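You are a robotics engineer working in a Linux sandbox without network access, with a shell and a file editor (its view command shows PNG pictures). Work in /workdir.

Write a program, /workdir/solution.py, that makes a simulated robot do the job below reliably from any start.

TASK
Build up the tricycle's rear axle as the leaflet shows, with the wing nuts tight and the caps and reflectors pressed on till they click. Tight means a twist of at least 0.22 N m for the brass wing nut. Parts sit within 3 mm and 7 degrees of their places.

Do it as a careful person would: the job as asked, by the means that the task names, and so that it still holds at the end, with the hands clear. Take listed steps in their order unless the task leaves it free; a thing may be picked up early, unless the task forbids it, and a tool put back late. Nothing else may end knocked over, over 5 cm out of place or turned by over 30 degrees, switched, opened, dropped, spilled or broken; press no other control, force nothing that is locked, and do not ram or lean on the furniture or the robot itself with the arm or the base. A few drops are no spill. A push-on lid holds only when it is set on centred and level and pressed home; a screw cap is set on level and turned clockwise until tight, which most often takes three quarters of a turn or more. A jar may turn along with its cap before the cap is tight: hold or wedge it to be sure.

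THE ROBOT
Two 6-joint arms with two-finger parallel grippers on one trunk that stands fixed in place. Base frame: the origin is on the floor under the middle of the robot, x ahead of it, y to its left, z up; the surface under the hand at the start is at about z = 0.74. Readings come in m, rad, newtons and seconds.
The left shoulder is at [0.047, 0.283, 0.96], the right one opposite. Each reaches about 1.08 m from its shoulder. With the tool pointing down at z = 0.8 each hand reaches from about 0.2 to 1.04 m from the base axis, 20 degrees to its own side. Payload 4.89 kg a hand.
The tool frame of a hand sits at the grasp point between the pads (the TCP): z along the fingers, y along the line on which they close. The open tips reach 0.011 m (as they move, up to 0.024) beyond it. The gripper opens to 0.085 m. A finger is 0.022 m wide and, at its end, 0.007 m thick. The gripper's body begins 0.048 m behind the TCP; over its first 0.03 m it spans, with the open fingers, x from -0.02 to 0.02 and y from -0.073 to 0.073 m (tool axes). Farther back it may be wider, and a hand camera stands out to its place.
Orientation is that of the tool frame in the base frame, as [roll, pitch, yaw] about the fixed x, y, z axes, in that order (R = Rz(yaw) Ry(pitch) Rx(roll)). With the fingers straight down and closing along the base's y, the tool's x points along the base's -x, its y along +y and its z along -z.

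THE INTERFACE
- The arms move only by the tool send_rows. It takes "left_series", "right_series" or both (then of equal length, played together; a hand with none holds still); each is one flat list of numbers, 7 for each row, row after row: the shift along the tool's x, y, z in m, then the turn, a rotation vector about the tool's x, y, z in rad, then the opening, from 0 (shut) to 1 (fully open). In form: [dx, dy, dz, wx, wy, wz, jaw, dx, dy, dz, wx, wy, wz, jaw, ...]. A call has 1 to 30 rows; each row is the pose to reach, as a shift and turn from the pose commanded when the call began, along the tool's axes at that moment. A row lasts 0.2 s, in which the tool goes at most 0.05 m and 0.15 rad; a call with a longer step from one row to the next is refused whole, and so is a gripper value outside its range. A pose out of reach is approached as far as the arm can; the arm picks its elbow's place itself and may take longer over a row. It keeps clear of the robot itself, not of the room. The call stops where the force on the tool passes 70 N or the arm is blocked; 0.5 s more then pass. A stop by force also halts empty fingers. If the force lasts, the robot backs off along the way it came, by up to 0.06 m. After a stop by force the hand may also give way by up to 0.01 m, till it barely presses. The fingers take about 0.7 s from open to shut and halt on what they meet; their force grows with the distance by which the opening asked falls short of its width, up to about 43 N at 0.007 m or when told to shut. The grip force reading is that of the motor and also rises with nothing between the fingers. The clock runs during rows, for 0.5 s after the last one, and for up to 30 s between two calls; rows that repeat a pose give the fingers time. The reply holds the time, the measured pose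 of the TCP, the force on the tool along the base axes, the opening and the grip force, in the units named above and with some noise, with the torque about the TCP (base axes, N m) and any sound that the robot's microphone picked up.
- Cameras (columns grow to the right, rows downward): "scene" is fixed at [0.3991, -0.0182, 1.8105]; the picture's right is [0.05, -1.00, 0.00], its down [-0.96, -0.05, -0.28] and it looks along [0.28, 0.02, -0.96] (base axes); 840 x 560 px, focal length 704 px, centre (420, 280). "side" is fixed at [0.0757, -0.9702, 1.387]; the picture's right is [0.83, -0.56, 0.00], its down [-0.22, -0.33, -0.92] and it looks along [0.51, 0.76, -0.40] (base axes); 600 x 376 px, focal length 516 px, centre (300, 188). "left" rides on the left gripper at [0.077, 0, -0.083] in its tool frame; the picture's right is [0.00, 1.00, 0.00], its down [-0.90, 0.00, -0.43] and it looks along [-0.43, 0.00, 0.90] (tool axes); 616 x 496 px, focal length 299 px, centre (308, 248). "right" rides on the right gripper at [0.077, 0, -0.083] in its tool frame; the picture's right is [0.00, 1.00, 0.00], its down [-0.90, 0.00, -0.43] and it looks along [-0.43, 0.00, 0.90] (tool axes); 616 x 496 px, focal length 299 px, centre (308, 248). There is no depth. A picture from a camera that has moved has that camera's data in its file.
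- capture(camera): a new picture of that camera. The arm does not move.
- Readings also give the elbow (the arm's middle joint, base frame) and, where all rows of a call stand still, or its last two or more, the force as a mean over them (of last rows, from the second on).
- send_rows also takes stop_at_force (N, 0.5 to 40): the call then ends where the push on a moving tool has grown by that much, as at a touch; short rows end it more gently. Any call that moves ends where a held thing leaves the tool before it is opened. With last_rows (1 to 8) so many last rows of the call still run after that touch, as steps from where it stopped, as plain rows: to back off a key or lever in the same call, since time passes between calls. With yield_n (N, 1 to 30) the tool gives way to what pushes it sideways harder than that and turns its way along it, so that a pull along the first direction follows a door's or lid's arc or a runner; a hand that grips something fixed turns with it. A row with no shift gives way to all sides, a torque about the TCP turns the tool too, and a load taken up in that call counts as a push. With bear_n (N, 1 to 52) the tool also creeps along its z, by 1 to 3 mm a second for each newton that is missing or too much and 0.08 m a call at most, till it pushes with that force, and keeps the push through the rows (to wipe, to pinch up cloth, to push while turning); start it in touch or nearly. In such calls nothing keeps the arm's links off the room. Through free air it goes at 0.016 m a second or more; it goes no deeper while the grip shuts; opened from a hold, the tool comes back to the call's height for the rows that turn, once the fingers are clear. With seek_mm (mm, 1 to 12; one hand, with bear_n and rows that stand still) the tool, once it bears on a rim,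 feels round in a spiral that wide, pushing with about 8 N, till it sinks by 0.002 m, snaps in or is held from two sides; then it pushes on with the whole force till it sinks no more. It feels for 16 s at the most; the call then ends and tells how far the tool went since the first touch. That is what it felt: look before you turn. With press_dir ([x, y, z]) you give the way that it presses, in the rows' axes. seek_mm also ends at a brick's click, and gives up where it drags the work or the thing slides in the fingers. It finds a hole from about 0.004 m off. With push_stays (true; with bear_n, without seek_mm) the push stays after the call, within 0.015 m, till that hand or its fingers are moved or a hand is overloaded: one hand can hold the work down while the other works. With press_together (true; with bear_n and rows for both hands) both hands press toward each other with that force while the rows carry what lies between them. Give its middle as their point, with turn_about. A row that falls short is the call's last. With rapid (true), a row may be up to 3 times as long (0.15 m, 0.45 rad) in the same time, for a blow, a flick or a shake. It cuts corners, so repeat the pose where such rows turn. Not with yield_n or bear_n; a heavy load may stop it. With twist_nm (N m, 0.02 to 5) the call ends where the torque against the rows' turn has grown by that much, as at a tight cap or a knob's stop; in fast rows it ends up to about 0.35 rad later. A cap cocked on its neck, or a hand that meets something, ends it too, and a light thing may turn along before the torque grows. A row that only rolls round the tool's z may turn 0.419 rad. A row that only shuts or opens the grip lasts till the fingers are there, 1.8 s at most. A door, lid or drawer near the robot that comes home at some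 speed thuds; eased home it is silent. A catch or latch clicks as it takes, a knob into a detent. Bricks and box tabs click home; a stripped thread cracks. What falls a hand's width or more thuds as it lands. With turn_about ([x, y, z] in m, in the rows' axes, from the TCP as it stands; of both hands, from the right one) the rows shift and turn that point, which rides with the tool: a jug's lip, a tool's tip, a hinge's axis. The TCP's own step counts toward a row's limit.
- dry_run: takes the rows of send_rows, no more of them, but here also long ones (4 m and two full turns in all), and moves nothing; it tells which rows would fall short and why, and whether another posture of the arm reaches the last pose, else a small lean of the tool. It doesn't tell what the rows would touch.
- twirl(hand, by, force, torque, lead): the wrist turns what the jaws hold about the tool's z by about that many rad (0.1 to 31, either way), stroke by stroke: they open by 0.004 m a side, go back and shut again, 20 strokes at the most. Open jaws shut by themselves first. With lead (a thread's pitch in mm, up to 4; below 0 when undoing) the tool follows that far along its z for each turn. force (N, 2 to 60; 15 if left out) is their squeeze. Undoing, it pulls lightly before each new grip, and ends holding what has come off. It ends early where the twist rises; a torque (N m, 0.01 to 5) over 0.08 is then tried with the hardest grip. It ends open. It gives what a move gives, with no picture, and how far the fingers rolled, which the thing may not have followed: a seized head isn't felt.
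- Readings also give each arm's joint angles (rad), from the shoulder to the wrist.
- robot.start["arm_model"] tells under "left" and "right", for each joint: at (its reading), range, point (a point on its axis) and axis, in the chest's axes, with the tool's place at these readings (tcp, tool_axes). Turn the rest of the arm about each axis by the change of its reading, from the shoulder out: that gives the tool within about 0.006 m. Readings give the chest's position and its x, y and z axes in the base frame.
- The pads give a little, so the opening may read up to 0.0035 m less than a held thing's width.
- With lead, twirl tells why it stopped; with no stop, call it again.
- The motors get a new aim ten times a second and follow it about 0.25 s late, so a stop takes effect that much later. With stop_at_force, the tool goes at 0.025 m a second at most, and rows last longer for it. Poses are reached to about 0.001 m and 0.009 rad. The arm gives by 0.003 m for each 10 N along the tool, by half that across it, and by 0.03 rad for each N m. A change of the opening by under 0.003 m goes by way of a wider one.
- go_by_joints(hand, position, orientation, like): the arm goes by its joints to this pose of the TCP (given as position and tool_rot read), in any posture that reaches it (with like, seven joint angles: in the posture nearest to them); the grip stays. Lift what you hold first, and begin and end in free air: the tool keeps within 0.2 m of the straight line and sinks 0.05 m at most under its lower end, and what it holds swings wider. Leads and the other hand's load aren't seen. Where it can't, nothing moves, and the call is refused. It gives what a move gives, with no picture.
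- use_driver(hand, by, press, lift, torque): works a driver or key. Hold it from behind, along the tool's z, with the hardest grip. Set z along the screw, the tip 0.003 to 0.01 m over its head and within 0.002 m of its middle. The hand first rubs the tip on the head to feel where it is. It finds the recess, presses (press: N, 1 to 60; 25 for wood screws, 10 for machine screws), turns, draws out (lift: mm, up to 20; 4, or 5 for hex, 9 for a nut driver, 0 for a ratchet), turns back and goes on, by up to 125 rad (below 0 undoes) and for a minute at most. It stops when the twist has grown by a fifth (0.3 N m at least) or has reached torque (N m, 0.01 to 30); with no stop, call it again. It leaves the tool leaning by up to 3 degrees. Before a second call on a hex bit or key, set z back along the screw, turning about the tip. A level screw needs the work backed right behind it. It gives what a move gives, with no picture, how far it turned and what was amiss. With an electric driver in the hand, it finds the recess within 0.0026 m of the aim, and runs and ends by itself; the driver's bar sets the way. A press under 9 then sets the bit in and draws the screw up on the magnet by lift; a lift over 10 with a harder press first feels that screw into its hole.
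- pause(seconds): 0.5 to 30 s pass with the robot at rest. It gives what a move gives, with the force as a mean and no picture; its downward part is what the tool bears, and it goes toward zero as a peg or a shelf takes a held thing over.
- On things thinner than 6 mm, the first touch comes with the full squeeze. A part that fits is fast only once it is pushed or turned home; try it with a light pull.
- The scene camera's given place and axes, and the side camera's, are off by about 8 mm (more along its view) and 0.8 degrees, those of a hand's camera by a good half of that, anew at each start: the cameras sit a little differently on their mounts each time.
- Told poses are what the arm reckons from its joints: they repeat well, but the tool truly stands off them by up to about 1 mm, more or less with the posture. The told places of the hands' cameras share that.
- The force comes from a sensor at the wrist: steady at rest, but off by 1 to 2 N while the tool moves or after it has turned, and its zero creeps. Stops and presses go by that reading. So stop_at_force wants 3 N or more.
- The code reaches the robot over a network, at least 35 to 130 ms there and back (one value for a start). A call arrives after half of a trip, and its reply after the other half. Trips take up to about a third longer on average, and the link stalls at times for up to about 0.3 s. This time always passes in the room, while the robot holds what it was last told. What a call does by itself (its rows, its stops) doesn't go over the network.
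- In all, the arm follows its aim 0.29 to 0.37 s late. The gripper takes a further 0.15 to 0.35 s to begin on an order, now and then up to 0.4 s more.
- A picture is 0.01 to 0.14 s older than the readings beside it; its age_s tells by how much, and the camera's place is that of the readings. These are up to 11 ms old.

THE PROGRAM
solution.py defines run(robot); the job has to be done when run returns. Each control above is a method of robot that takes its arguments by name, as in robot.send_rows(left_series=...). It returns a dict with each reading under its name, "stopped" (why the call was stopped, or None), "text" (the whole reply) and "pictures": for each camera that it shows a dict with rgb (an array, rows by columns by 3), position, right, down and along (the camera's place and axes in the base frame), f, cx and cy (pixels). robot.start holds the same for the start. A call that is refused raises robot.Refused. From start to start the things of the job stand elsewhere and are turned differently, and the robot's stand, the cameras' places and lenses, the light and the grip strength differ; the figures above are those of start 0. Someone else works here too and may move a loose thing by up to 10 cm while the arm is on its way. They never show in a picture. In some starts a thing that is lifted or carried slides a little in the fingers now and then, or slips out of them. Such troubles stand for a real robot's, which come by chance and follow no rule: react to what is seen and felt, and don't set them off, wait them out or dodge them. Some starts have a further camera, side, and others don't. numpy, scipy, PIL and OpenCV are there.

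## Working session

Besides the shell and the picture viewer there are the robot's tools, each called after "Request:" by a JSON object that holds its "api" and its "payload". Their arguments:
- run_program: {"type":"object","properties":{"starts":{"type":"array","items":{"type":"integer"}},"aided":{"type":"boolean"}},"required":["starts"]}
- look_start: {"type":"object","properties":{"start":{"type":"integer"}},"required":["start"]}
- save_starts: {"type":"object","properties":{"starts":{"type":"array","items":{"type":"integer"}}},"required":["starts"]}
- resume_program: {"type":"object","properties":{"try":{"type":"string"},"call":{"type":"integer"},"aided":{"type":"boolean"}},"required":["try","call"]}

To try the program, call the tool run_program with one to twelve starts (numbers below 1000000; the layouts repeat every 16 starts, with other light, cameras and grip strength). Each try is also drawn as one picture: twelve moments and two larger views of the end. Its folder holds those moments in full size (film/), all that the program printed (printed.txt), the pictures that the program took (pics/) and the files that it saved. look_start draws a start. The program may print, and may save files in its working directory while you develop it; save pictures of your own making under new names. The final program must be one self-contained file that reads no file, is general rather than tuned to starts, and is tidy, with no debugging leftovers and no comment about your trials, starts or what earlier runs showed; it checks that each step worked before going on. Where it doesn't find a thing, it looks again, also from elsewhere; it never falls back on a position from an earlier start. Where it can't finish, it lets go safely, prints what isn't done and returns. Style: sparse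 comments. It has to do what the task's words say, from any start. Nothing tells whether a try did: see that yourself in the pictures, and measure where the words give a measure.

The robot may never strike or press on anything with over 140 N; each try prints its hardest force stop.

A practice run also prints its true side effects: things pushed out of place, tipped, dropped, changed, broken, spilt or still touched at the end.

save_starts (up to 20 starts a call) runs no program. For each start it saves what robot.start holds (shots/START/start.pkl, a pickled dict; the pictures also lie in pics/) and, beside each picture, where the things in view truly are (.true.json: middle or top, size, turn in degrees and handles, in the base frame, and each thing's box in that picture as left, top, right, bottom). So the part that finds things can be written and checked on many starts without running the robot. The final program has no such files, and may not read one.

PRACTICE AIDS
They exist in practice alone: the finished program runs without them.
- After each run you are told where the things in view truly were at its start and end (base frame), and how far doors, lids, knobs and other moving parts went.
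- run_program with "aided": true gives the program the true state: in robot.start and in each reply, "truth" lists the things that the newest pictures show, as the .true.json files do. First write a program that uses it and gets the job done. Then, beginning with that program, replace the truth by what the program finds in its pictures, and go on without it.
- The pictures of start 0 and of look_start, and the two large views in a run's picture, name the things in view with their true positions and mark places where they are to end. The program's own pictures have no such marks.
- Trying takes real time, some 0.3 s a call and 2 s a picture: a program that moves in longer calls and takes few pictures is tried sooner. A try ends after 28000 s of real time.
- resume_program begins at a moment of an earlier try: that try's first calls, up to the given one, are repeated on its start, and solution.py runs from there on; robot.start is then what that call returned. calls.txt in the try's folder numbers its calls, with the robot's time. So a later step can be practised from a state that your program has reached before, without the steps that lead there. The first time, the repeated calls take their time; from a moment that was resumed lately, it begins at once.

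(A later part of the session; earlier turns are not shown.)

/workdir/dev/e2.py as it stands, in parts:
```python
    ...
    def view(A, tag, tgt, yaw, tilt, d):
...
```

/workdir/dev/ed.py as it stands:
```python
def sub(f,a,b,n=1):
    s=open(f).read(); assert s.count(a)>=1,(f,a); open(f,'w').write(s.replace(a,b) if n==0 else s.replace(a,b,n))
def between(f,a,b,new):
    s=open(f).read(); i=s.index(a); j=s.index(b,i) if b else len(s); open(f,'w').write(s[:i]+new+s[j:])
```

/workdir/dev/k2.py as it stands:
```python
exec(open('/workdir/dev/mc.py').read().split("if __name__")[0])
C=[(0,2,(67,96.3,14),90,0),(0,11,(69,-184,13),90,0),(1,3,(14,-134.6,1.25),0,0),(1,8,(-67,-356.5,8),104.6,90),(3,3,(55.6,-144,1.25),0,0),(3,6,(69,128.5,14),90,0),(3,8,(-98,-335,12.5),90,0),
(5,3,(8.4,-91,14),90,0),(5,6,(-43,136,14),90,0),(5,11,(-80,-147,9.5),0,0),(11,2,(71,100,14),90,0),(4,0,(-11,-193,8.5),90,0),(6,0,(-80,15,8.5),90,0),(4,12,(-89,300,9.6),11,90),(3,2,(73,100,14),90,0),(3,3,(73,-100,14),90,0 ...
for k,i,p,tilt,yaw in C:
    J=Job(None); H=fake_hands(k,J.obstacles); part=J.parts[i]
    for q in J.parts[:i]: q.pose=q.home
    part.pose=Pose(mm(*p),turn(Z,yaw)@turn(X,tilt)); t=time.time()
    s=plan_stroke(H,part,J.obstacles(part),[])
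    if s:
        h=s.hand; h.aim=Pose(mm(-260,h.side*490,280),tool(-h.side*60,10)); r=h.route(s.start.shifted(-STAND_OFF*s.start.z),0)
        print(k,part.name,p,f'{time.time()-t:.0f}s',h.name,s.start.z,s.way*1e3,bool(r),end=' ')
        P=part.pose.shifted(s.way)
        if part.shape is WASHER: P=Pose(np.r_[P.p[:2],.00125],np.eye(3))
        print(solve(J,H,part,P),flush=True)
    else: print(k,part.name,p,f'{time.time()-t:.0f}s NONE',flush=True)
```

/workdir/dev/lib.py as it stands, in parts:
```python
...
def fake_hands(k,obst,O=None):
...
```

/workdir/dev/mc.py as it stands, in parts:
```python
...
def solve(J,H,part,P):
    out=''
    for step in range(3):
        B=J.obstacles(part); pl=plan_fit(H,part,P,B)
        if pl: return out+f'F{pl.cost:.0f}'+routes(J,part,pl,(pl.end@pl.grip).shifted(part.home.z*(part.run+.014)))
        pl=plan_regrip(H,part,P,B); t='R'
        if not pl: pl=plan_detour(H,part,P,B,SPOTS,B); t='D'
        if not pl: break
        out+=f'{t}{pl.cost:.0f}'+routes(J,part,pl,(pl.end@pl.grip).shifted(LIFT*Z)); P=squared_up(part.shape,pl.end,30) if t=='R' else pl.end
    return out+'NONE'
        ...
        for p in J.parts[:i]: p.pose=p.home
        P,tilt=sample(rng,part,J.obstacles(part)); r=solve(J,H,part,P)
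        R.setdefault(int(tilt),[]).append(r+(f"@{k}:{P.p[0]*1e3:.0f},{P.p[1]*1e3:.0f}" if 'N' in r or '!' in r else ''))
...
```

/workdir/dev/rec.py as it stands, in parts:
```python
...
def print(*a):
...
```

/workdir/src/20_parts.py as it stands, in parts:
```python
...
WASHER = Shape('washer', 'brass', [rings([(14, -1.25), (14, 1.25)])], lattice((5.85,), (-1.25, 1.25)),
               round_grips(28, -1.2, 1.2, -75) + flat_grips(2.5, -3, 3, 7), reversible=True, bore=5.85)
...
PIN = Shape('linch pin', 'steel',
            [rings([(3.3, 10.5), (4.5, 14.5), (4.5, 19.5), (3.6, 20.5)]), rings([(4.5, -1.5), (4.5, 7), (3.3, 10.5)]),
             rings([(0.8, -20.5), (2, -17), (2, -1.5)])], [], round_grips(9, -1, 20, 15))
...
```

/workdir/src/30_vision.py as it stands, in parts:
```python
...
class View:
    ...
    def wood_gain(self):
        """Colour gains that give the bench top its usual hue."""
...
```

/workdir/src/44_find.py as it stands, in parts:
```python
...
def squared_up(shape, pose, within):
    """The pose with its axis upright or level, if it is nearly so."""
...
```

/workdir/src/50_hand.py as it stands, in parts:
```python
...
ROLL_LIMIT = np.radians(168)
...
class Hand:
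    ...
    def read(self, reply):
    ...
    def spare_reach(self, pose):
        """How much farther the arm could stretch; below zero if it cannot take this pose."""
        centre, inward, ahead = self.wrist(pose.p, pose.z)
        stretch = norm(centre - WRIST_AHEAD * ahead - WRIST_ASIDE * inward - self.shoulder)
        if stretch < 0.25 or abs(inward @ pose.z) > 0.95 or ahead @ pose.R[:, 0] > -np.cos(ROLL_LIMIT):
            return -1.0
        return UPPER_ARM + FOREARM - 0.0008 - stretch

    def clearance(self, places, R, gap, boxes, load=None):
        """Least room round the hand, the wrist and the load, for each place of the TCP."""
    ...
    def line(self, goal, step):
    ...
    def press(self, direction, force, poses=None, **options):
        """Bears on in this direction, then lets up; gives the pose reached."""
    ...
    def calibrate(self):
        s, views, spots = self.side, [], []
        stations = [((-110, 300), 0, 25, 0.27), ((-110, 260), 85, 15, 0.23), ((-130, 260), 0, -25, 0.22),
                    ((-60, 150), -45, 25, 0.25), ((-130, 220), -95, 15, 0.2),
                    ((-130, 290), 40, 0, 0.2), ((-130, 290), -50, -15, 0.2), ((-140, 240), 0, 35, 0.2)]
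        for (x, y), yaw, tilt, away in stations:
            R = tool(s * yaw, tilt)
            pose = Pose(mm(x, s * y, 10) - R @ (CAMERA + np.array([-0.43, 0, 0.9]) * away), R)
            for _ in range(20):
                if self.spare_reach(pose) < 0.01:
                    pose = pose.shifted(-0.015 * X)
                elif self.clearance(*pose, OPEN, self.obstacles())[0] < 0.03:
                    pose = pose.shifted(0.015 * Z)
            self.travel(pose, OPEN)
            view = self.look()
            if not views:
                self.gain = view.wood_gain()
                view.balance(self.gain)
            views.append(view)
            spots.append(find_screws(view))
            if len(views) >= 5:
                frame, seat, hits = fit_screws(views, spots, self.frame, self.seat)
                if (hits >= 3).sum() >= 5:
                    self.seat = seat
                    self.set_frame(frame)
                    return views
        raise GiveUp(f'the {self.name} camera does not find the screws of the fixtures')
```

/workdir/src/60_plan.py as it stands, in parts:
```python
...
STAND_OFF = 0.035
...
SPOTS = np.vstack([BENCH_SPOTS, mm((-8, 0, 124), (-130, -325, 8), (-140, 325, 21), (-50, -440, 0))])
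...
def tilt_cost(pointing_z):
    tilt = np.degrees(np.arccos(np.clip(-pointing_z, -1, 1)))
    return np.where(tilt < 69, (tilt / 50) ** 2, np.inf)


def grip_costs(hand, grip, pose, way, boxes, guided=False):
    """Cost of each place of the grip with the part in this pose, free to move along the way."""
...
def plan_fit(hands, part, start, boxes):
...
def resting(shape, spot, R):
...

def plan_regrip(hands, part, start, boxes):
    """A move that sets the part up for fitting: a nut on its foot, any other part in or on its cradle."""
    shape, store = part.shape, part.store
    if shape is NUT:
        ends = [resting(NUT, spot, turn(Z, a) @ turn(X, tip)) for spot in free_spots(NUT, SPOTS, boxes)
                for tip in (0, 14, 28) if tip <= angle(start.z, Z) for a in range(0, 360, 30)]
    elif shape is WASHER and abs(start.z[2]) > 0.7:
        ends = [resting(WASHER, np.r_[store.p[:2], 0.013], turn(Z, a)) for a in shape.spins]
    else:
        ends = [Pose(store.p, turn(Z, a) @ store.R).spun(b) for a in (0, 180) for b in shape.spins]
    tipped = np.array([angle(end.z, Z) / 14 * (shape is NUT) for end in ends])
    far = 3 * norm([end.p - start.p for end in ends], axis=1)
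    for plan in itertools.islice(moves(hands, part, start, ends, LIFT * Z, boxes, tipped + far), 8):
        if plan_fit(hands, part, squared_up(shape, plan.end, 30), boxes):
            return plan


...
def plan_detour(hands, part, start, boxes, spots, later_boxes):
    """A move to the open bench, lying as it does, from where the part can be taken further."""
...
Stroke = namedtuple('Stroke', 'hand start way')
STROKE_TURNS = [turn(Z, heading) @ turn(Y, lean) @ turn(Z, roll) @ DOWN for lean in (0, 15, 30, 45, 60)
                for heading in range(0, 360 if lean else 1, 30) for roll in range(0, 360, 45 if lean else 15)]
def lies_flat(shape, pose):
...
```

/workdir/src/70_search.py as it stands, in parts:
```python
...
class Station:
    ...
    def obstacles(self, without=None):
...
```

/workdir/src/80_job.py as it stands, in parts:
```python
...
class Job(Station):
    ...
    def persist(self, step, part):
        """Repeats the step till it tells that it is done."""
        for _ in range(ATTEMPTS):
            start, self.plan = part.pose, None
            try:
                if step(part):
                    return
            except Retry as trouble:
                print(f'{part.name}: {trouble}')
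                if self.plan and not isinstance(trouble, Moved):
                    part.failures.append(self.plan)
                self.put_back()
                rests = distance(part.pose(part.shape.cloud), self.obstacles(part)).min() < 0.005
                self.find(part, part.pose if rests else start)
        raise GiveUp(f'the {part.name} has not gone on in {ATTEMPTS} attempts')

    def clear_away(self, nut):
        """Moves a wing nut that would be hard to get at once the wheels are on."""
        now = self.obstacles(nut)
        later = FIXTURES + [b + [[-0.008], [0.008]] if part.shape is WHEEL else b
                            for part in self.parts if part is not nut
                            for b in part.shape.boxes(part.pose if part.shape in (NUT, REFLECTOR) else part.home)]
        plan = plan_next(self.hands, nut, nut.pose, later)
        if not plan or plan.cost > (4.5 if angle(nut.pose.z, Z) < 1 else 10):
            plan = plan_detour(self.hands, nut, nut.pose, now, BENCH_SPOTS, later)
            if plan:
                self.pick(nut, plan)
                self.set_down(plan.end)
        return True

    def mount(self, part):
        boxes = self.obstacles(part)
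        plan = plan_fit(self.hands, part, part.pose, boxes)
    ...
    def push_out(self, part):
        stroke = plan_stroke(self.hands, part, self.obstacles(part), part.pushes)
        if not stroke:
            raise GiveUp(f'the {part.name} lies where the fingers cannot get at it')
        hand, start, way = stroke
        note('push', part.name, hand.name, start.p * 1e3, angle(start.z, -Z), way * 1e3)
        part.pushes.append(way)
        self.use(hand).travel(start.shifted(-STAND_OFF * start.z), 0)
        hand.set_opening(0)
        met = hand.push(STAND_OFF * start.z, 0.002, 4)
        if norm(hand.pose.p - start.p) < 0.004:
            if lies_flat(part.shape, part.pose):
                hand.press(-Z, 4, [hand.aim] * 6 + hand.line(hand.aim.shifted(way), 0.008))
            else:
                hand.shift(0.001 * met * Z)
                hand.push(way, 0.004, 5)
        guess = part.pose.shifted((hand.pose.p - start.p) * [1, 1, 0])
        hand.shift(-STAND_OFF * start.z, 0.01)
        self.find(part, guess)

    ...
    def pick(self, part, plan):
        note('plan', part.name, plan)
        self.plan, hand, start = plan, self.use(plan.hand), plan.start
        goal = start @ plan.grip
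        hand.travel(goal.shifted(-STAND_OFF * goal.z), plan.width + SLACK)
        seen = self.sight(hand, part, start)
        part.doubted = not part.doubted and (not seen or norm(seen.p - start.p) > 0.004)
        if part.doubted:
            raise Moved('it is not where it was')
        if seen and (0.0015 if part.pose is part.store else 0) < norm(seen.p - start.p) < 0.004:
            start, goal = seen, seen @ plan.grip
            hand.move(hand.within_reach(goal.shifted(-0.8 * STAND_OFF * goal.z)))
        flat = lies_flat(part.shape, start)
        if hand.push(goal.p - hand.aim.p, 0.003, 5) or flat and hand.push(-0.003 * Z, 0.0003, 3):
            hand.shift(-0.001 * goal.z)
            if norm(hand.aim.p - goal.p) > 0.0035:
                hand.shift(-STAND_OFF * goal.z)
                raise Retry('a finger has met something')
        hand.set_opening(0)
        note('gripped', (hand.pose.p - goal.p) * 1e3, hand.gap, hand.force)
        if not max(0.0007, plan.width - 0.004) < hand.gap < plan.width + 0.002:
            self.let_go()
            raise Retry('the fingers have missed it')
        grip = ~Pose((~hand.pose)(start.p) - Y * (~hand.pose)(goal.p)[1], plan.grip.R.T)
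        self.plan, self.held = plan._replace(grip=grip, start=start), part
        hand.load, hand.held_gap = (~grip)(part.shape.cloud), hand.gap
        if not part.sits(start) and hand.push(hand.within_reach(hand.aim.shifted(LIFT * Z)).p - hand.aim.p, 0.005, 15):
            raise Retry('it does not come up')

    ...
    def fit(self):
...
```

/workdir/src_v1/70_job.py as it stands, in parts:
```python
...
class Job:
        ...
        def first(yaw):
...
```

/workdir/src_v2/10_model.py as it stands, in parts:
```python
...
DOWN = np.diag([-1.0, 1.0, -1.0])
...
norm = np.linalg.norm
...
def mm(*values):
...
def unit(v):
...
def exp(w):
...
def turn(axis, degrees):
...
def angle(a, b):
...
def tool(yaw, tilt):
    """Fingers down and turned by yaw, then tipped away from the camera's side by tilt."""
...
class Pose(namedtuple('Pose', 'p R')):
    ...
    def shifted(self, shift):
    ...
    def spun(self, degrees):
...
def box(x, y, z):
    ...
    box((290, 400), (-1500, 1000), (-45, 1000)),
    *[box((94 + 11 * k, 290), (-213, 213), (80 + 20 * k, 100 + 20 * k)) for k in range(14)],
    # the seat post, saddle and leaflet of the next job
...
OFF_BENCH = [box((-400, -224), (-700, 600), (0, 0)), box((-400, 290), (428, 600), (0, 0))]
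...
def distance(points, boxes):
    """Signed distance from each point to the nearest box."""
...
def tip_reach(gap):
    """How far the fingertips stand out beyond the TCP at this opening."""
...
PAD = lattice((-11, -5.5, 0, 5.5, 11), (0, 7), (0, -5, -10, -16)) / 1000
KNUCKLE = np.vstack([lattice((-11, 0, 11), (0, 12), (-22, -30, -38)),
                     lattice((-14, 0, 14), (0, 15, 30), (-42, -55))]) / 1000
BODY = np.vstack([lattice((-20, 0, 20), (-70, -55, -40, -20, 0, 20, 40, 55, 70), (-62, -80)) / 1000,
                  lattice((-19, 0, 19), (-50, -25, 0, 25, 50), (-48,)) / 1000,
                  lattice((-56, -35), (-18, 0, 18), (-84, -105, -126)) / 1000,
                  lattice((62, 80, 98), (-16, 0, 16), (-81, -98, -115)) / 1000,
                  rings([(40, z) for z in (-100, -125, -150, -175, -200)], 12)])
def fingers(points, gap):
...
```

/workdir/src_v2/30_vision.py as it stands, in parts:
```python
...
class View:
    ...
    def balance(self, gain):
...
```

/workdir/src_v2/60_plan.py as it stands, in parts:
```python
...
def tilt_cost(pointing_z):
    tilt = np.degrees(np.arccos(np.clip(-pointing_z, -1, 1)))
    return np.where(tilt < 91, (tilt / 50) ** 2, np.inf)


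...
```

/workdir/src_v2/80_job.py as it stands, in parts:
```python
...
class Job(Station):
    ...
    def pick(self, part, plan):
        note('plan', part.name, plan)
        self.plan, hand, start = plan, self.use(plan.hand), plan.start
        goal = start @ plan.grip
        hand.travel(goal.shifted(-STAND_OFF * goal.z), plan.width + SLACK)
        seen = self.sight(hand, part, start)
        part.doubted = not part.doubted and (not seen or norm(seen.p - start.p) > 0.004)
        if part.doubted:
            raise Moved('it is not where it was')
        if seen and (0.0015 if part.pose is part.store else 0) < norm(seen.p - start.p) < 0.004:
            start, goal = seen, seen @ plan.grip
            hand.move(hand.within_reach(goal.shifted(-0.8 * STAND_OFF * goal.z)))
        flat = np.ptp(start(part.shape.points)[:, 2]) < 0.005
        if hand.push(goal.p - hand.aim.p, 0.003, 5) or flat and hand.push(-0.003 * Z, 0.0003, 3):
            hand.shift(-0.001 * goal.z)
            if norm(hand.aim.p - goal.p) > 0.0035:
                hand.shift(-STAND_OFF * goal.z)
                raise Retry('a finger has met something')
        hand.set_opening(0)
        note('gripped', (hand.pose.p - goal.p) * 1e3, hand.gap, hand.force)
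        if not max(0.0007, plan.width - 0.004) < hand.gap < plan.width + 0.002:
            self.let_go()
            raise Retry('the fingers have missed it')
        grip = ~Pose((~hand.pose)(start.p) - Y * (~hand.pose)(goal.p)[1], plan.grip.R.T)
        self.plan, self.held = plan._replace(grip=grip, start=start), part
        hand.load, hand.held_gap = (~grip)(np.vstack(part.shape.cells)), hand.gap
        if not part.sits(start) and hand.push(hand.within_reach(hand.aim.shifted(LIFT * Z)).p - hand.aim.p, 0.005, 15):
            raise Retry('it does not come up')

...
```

```bash
cd /workdir && rm -rf runs/019_*/pics && python - <<'E'
exec(open('dev/ed.py').read())
sub('src/50_hand.py',"""                self.gain = view.wood_gain()
                view.balance(self.gain)
""","""                self.gain = view.gain = view.wood_gain()
""")
E
grep -n -E "\.(light|green|blue|balance)\b" src/*.py; python -m pyflakes --version 2>&1 | head -1
cat > dev/k3.py <<'E'
exec(open('/workdir/dev/lib.py').read())
# best clearance of a shut hand whose tips are at a point
k,i,p=int(sys.argv[1]),int(sys.argv[2]),mm(*map(float,sys.argv[3:6]))
J=Job(None); H=fake_hands(k,J.obstacles)
for q in J.parts[:i]: q.pose=q.home
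B=np.array(J.obstacles(J.parts[i])); out=[]
for lean in range(0,69,5):
  for heading in range(0,360,15):
    for roll in range(0,360,15):
        R=turn(Z,heading)@turn(Y,lean)@turn(Z,roll-heading)@DOWN; q=p-R[:,2]*tip_reach(0)
        for h in H:
            s=h.spare_reach(Pose(q,R))
            if s>0: out.append((round(h.clearance(q,R,0,B[1:])[0]*1e3,1),lean,heading,roll,h.name,int(s*1e3)))
print(sum(o[0]>0.5 for o in out),len(out)); print(*[' '.join(map(str,o)) for o in sorted(out)[::-1][:24:3]],sep=' | ')
E
python dev/k3.py 0 2 67 84 18 & python dev/k3.py 3 3 73 -88 18; wait
```

```text
python3.13: No module named pyflakes
0 2991
-0.6 50 225 255 right 54 | -3.0 45 225 255 right 48 | -3.8 50 240 300 right 36 | -4.1 50 210 240 right 60 | -4.3 50 240 345 right 36 | -4.6 50 225 240 right 54 | -4.8 50 225 330 right 54 | -5.0 45 240 345 right 31
5 7250
2.2 50 120 30 left 195 | 0.7 55 135 120 left 219 | -1.9 45 120 30 left 190 | -2.7 55 135 285 left 219 | -3.5 50 135 270 left 217 | -3.7 60 120 30 left 195 | -4.0 45 120 15 left 190 | -4.1 55 135 225 left 219
```

```bash
cd /workdir && (python dev/k3.py 0 2 67 96 22 & python dev/k3.py 3 3 73 -100 22; wait); ls runs/018_start96/film | head -30
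```

```text
1 2997
1.0 50 225 270 right 59 | -1.3 40 225 270 right 44 | -1.5 50 240 345 right 41 | -1.7 45 225 75 right 53 | -2.5 35 240 345 right 17 | -2.8 55 210 90 left 22 | -3.8 50 240 330 right 41 | -3.8 50 240 0 right 41
7 7202
2.2 50 120 60 left 198 | 1.0 45 120 45 left 193 | 0.6 45 120 0 left 193 | 0.4 50 120 15 left 198 | -0.4 55 135 105 left 223 | -0.4 50 135 270 left 221 | -1.9 60 120 60 left 199 | -1.9 30 120 30 left 164
00_0s.png
01_39s.png
02_95s.png
03_135s.png
04_196s.png
05_283s.png
06_352s.png
07_484s.png
08_676s.png
09_843s.png
10_993s.png
11_1148s.png
```

```bash
cd /workdir && cat > dev/k4.py <<'E'
exec(open('/workdir/dev/lib.py').read())
def why(h,P,gap,B):
    out=[]
    for n,pts,m in (('pad',fingers(PAD,gap),0),('kn',fingers(KNUCKLE,gap),.002),('body',BODY,.005)):
        d=distance(P(pts),B); j=d.argmin(); b=min(B,key=lambda b:distance(P(pts[j]),[b])[0])
        if d[j]-m<.003: out.append(f"{n} {(d[j]-m)*1e3:.1f} pt {(pts[j]*1e3).astype(int)} box {(b*1e3).astype(int).T.tolist()}")
    return f"spare {h.spare_reach(P)*1e3:.0f} all {h.clearance(*P,gap,B)[0]*1e3:.1f} "+' ; '.join(out)
if __name__=='__main__':
  J=Job(None); H=fake_hands(0,J.obstacles)
  for q in J.parts[:2]: q.pose=q.home
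  B=np.array(J.obstacles(J.parts[2]))
  for sx,sy in ((0,0),(0,7),(-20,0),(-30,7),(-30,15),(-40,15)):
    for roll in (0,180):
        R=turn(X,sx)@turn(Y,-sy)@turn(Z,roll)@DOWN; P=Pose(mm(67,96,20)-R[:,2]*tip_reach(0),R)
        print(sx,sy,roll,R[:,2],why(H[0],P,0,B))
E
python dev/k4.py; python - <<'E'
import cv2,numpy as np
a=cv2.imread('/workdir/start0/pics/000_side.png'); b=cv2.imread('/workdir/runs/018_start96/film/05_283s.png'); print(a.shape,b.shape)
cv2.imwrite('/workdir/v/a.png',b)
E
```

```text
0 0 0 [ 0.  0. -1.] spare 68 all -12.0 body -12.0 pt [-56 -18 -84] box [[116, 290], [-213, 213], [120, 140]]
0 0 180 [ 0.  0. -1.] spare -1000 all -10.2 body -10.2 pt [ 62 -16 -81] box [[116, 290], [-213, 213], [120, 140]]
0 7 0 [ 0.12  0.   -0.99] spare 100 all -15.4 body -15.4 pt [ 20 -70 -62] box [[-53, 47], [-85, 85], [88, 118]]
0 7 180 [ 0.12  0.   -0.99] spare -1000 all -15.4 body -15.4 pt [-20  40 -62] box [[-53, 47], [-85, 85], [88, 118]]
-20 0 0 [ 0.   -0.34 -0.94] spare 96 all -12.0 body -12.0 pt [-56 -18 -84] box [[116, 290], [-213, 213], [120, 140]]
-20 0 180 [ 0.   -0.34 -0.94] spare -1000 all -14.3 body -14.3 pt [ 62 -16 -98] box [[116, 290], [-213, 213], [120, 140]]
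-30 7 0 [ 0.12 -0.5  -0.86] spare 137 all -9.4 body -9.4 pt [-56  18 -84] box [[105, 290], [-213, 213], [100, 120]]
-30 7 180 [ 0.12 -0.5  -0.86] spare -1000 all -15.0 body -15.0 pt [  98    0 -115] box [[127, 290], [-213, 213], [140, 160]]
-30 15 0 [ 0.26 -0.48 -0.84] spare 169 all -4.9 body -4.9 pt [ 19 -50 -48] box [[-53, 47], [-85, 85], [88, 118]]
-30 15 180 [ 0.26 -0.48 -0.84] spare -1000 all -14.9 body -14.9 pt [ 98   0 -81] box [[116, 290], [-213, 213], [120, 140]]
-40 15 0 [ 0.26 -0.62 -0.74] spare 175 all -6.1 body -6.1 pt [  40    0 -100] box [[-8, 2], [-175, 175], [95, 105]]
-40 15 180 [ 0.26 -0.62 -0.74] spare -1000 all -14.8 body -14.8 pt [ 98   0 -98] box [[116, 290], [-213, 213], [120, 140]]
(376, 600, 3) (400, 640, 3)
```

View /workdir/v/a.png

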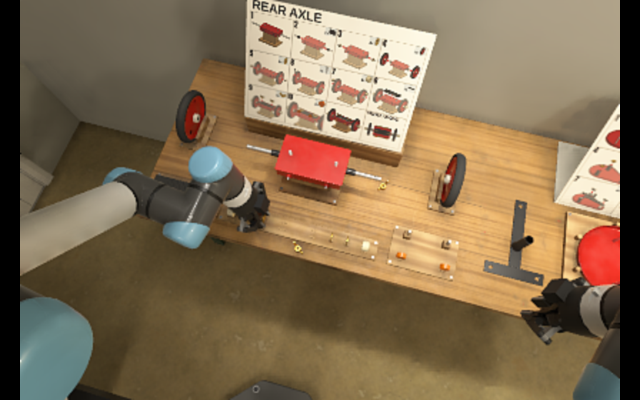

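```bash
cd /workdir && python - <<'E'
exec(open('dev/ed.py').read())
sub('src/10_model.py',"*[box((94 + 11 * k, 290), (-213, 213), (80 + 20 * k, 100 + 20 * k)) for k in range(14)],",
 "*[box((50 + 0.55 * low, 290), (-213, 213), (low, high))\n      for low, high in itertools.pairwise([*range(80, 160, 10), *range(160, 361, 25)])],")
sub('src/50_hand.py',"if stretch < 0.25 or abs(inward @ pose.z) > 0.95 or ahead @ pose.R[:, 0] > -np.cos(ROLL_LIMIT):",
 "if stretch < 0.25 or centre[2] < 0.1 or abs(inward @ pose.z) > 0.95 or ahead @ pose.R[:, 0] > -np.cos(ROLL_LIMIT):")
f='src/60_plan.py'
sub(f,"tilt < 69","tilt < 91")
between(f,"STROKE_TURNS =",None,'''SHUT = fingers(np.vstack([PAD, KNUCKLE]), 0)


def room_round(spots, boxes, above):
    """Level distance from each spot to the nearest box that rises above this height."""
    return distance(spots, [b + [-Z, Z] for b in boxes if b[1, 2] > above and b[0, 2] < 0.2])


def ways_out(part, boxes):
    """Level shifts that the part is free to make, those that end most in the open first."""
    cloud, middle, ways = part.pose(part.shape.cloud), part.pose(part.shape.middle), []
    floor, top = cloud[:, 2].min() + 0.002, cloud[:, 2].max()
    walls = boxes[boxes[:, 1, 2] > floor]
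    for heading in range(0, 360, 15):
        for way in np.outer(np.arange(0.01, 0.151, 0.01), turn(Z, heading) @ X):
            if distance(cloud + way, walls).min() < min(0, distance(cloud, walls).min() - 0.001):
                break
            openness = (3 * room_round(middle + way, boxes, top + 0.03)[0]
                        + 2 * min(0.07, room_round(middle + way, OFF_BENCH, -1)[0])
                        + 3 * min(0.015, room_round(cloud + way, boxes, floor).min()))
            ways.append((0.5 * norm(way) - openness + 0.1 * sum(angle(way, old) < 40 for old in part.pushes), heading, way))
    shortest = {}
    for _, heading, way in sorted(ways, key=lambda w: w[0]):
        if 0.025 < norm(way) < 0.6 * shortest.get(heading, 1):
            shortest[heading] = norm(way)
            yield way


def touches(hands, spot, boxes):
    """Hands and poses that have the shut fingers' lowest edge at the spot, best first."""
    found = []
    for lean in range(0, 61, 6):
        for heading, yaw in itertools.product(np.linspace(0, 360, lean // 2 + 1, endpoint=False), range(0, 360, 15)):
            R = turn(turn(Z, heading) @ X, lean) @ tool(yaw, 0)
            tips = SHUT @ R.T
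            pose = Pose(spot - tips[tips[:, 2] < tips[:, 2].min() + 0.001].mean(0), R)
            for hand in hands:
                spare = hand.spare_reach(pose)
                if spare > 0.001 and (room := hand.clearance(pose.p + 0.003 * Z, R, 0, boxes)[0]) > 0:
                    found.append((tilt_cost(R[2, 2]) + np.exp(-room / 0.004) + np.exp(-spare / 0.1), hand, pose))
    found.sort(key=lambda touch: touch[0])
    return [touch[1:] for touch in found[::len(found) // 150 + 1]]


def plan_stroke(hands, part, boxes):
    """The shut fingers draw a washer along under their tips, and push any other part from behind."""
    cloud, boxes = part.pose(part.shape.cloud), np.array(boxes)
    top, height = cloud[:, 2].max(), np.ptp(cloud[:, 2])
    crown = cloud[cloud[:, 2] > top - 0.002].mean(0) if part.shape is WASHER else part.pose(part.shape.middle)
    options = touches(hands, np.r_[crown[:2], top], boxes)
    for way in ways_out(part, boxes):
        ahead = unit(way)
        for depth, (hand, (p, R)) in itertools.product((0,) if part.shape is WASHER else (0.75, 0.35), options):
            p = p - depth * height * Z - 0.003 * ahead
            if depth:
                tips = p + SHUT @ R.T
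                p = p - ahead * ((tips[tips[:, 2] < top + 0.004] @ ahead).max() - (cloud @ ahead).min() + 0.003)
            path = p + np.vstack([np.outer((1, 0), way) - STAND_OFF * R[:, 2], np.outer((0, 1, 0.25, 0.5, 0.75), way)])
            if all(hand.spare_reach(Pose(q, R)) > 0.001 and hand.clearance(q, R, 0, boxes)[0] > 0 for q in path):
                return Stroke(hand, Pose(p, R), way)
''')
f='src/80_job.py'
sub(f,"self.obstacles(part), part.pushes)","self.obstacles(part))")
sub(f,"if lies_flat(part.shape, part.pose):\n                hand.press(-Z, 4, [hand.aim] * 6 + hand.line(hand.aim.shifted(way), 0.008))",
 "if part.shape is WASHER:\n                hand.press(-Z, 4, [hand.aim.shifted(way * t ** 2) for t in np.linspace(0, 1, 30)])")
sub(f,"flat = lies_flat(part.shape, start)","flat = np.ptp(start(part.shape.points)[:, 2]) < 0.005")
sub(f,"""        if plan:
            self.pick(part, plan)
            self.fit()
            return True
        plan = (plan_regrip(self.hands, part, part.pose, boxes)
                or plan_detour(self.hands, part, part.pose, boxes, SPOTS, boxes))
""","""        regrip = (not plan or plan.cost > 8) and plan_regrip(self.hands, part, part.pose, boxes, plan)
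        if plan and not regrip:
            self.pick(part, plan)
            self.fit()
            return True
        plan = regrip or plan_detour(self.hands, part, part.pose, boxes, SPOTS, boxes)
""")
f='src/60_plan.py'
sub(f,"def plan_regrip(hands, part, start, boxes):","def plan_regrip(hands, part, start, boxes, direct=None):")
sub(f,"""        if plan_fit(hands, part, squared_up(shape, plan.end, 30), boxes):
""","""        then = plan_fit(hands, part, squared_up(shape, plan.end, 30), boxes)
        if then and (not direct or then.cost < direct.cost - 1.5):
""")
sub('dev/k2.py',"J.obstacles(part),[])","J.obstacles(part))")
sub('dev/k2.py',"in C:","in C[int(sys.argv[1])::2]:")
sub('dev/mc.py',"        if pl: return out+f'F","        rg=(not pl or pl.cost>8) and plan_regrip(H,part,P,B,pl)\n        if pl and not rg: return out+f'F")
sub('dev/mc.py',"pl=plan_regrip(H,part,P,B); t='R'","pl=rg; t='R'")
E
python dev/k2.py 0 > v/o0.txt & python dev/k2.py 1 > v/o1.txt; wait; cat v/o0.txt v/o1.txt | sed -E 's/ +/ /g'
```

```text
0 left washer (67, 96.3, 14) 2s left [ 0.19 -0.64 -0.74] [-20. 34.64 0. ] True NONE
1 right washer (14, -134.6, 1.25) 2s left [ 0.81 -0. -0.59] [ -31.06 -115.91 0. ] True R8F6
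3 right washer (55.6, -144, 1.25) 1s right [ 0.36 0.46 -0.81] [-18.12 -67.61 0. ] True R9!inF6
3 right linch pin (-98, -335, 12.5) 2s right [ 0.1 -0. -0.99] [ 86.93 -23.29 0. ] True NONE
5 left washer (-43, 136, 14) 2s NONE
11 left washer (71, 100, 14) 2s left [ 0.19 -0.64 -0.74] [-25. 43.3 0. ] True NONE
6 right spacer (-80, 15, 8.5) 2s left [ 0.66 -0.1 -0.74] [-38.82 144.89 0. ] True F7
3 left washer (73, 100, 14) 1s NONE
0 right cap (69, -184, 13) 2s right [ 0.19 0.64 -0.74] [ -0. -110. 0.] True F1
1 right linch pin (-67, -356.5, 8) 2s right [ 0.1 -0. -0.99] [28.98 -7.76 0. ] True NONE
3 left washer (69, 128.5, 14) 1s NONE
5 right washer (8.4, -91, 14) 2s right [ 0.81 0.3 -0.5 ] [-115.91 -31.06 0. ] True R7F6
5 right cap (-80, -147, 9.5) 3s right [ 0.78 -0.38 -0.5 ] [-77.78 -77.78 0. ] True F7
4 right spacer (-11, -193, 8.5) 2s right [ 0.33 0.23 -0.91] [-96.59 25.88 0. ] True F3
4 left tread (-89, 300, 9.6) 2s left [ 0.1 -0. -0.99] [34.64 20. 0. ] True F7
3 right washer (73, -100, 14) 1s NONE
```

```bash
cd /workdir && grep -A3 "948.9" runs/018_start96/log.txt | cut -c1-140; cat > dev/k5.py <<'E'
exec(open('/workdir/dev/k4.py').read().split("if __name__")[0])
J=Job(None); H=fake_hands(1,J.obstacles); part=J.parts[8]
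for q in J.parts[:8]: q.pose=q.home
B=np.array(J.obstacles(part))
for g in PIN.grips:
    c=[(grip_costs(H[1],g,part.home.spun(a),Z*.027,B,True).min(),a) for a in range(0,360,15)]
    P=resting(PIN,mm(-40,-400,0),turn(Z,90)@turn(X,90))
    d=[(grip_costs(H[1],g,P.spun(a),Z*.03,B).min(),a) for a in range(0,360,15)]
    if min(c)[0]<99: print(int(np.degrees(np.arctan2(-g.R[2,0],-g.R[2,2]))),np.round(min(c),1),np.round(min(d),1),end=' | ')
for yaw in range(0,360,45): print(yaw,say(plan_fit(H,part,resting(PIN,mm(-40,-400,0),turn(Z,yaw)@turn(X,90)),B)))
E
python dev/k5.py | sed -E 's/ +/ /g'
```

```text
 948.9 inspect right linch pin [-100. -375.   32.] [ -52.1 -382.6    3.4] 90 0.8441 0.5751
 948.9 plan right linch pin 11.7 right w9 off [-13.5   0.   21.8] tilt 0>90 turn 95 to [  -3.  -158.   106.5]
 960.6 sight right linch pin [0.2 0.5 0. ] 0.43
 966.6 gripped [ 0.1 -0.3 -0.2] 0.0085 [ 0.7  0.6 -0.1]
 974.7 sight right linch pin [-0.5  1.8  0. ] 0.64
-90 [ 5.1 285. ] [inf 0.] | -75 [ 2.5 270. ] [inf 0.] | -59 [ 1.7 270. ] [inf 0.] | -45 [ 0.9 270. ] [inf 0.] | -29 [ 0.5 270. ] [inf 0.] | -14 [ 0.4 270. ] [inf 0.] | 14 [ 0.4 90. ] [inf 0.] | 29 [ 0.5 90. ] [inf 0.] | 45 [ 0.9 90. ] [inf 0.] | 59 [ 1.7 90. ] [inf 0.] | 75 [ 2.5 90. ] [inf 0.] | 0 14.6 right w9 slant -90 off [-19.5 0. 20.85] z [-0. 0. -1.] [-0.26 0.97 -0. ] turn 169 spare 227 22
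45 14.5 right w9 slant -90 off [-19.5 0. 20.85] z [-0. -0. -1.] [-0.26 0.97 -0. ] turn 159 spare 213 22
90 NONE
135 14.2 right w9 slant -90 off [-19.5 0. 20.85] z [ 0. -0. -1.] [-0.26 0.97 -0. ] turn 104 spare 213 22
180 14.1 right w9 slant -90 off [-19.5 0. 20.85] z [ 0. -0. -1.] [-0.26 0.97 -0. ] turn 91 spare 227 22
225 14.2 right w9 slant -90 off [-19.5 0. 20.85] z [ 0. 0. -1.] [-0.26 0.97 -0. ] turn 94 spare 241 22
270 14.3 right w9 slant -90 off [-19.5 0. 20.85] z [ 0. 0. -1.] [-0.26 0.97 -0. ] turn 112 spare 247 22
315 14.4 right w9 slant -90 off [-19.5 0. 20.85] z [-0. 0. -1.] [-0.26 0.97 -0. ] turn 139 spare 241 22
```

```bash
cd /workdir && cat > dev/undef.py <<'E'
# names and attributes that nothing defines
import ast,sys,builtins,symtable,numpy,cv2,scipy.ndimage,itertools,functools,re
from scipy.spatial.transform import Rotation
s=open(sys.argv[1]).read(); T=ast.parse(s); top=symtable.symtable(s,'x','exec')
G={x.get_name() for x in top.get_symbols() if x.is_assigned() or x.is_imported()}|set(dir(builtins)); used=set()
def walk(t):
    for x in t.get_symbols():
        if x.is_global() and x.is_referenced():
            used.add(x.get_name())
            if x.get_name() not in G: print('undefined',x.get_name(),t.get_name())
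    for c in t.get_children(): walk(c)
walk(top)
D={n.attr for n in ast.walk(T) if isinstance(n,ast.Attribute) and isinstance(n.ctx,ast.Store)}|{n.name for n in ast.walk(T) if isinstance(n,ast.FunctionDef)}
F=set(' '.join(re.findall(r"namedtuple\('\w+', '([^']*)'",s)).split())
L={a for m in (numpy,numpy.ndarray,numpy.linalg,cv2,scipy.ndimage,itertools,functools,re,Rotation,str,list,dict,set) for a in dir(m)}
A={n.attr for n in ast.walk(T) if isinstance(n,ast.Attribute) and isinstance(n.ctx,ast.Load)}
N={n.id for n in ast.walk(T) if isinstance(n,ast.Name) and isinstance(n.ctx,ast.Load)}
print('unknown attrs',A-D-F-L); print('unused',(D|G-set(dir(builtins)))-A-N)
E
cat src/*.py > v/all.py; python dev/undef.py v/all.py | grep -v "undefined note"; cat src/*.py dev/rec.py > solution.py
```

```text
unknown attrs {'x', 'capture', 'Refused', '_replace', 'stop', 'send_rows'}
unused {'__matmul__', '__init__', '__call__', '__invert__'}
```

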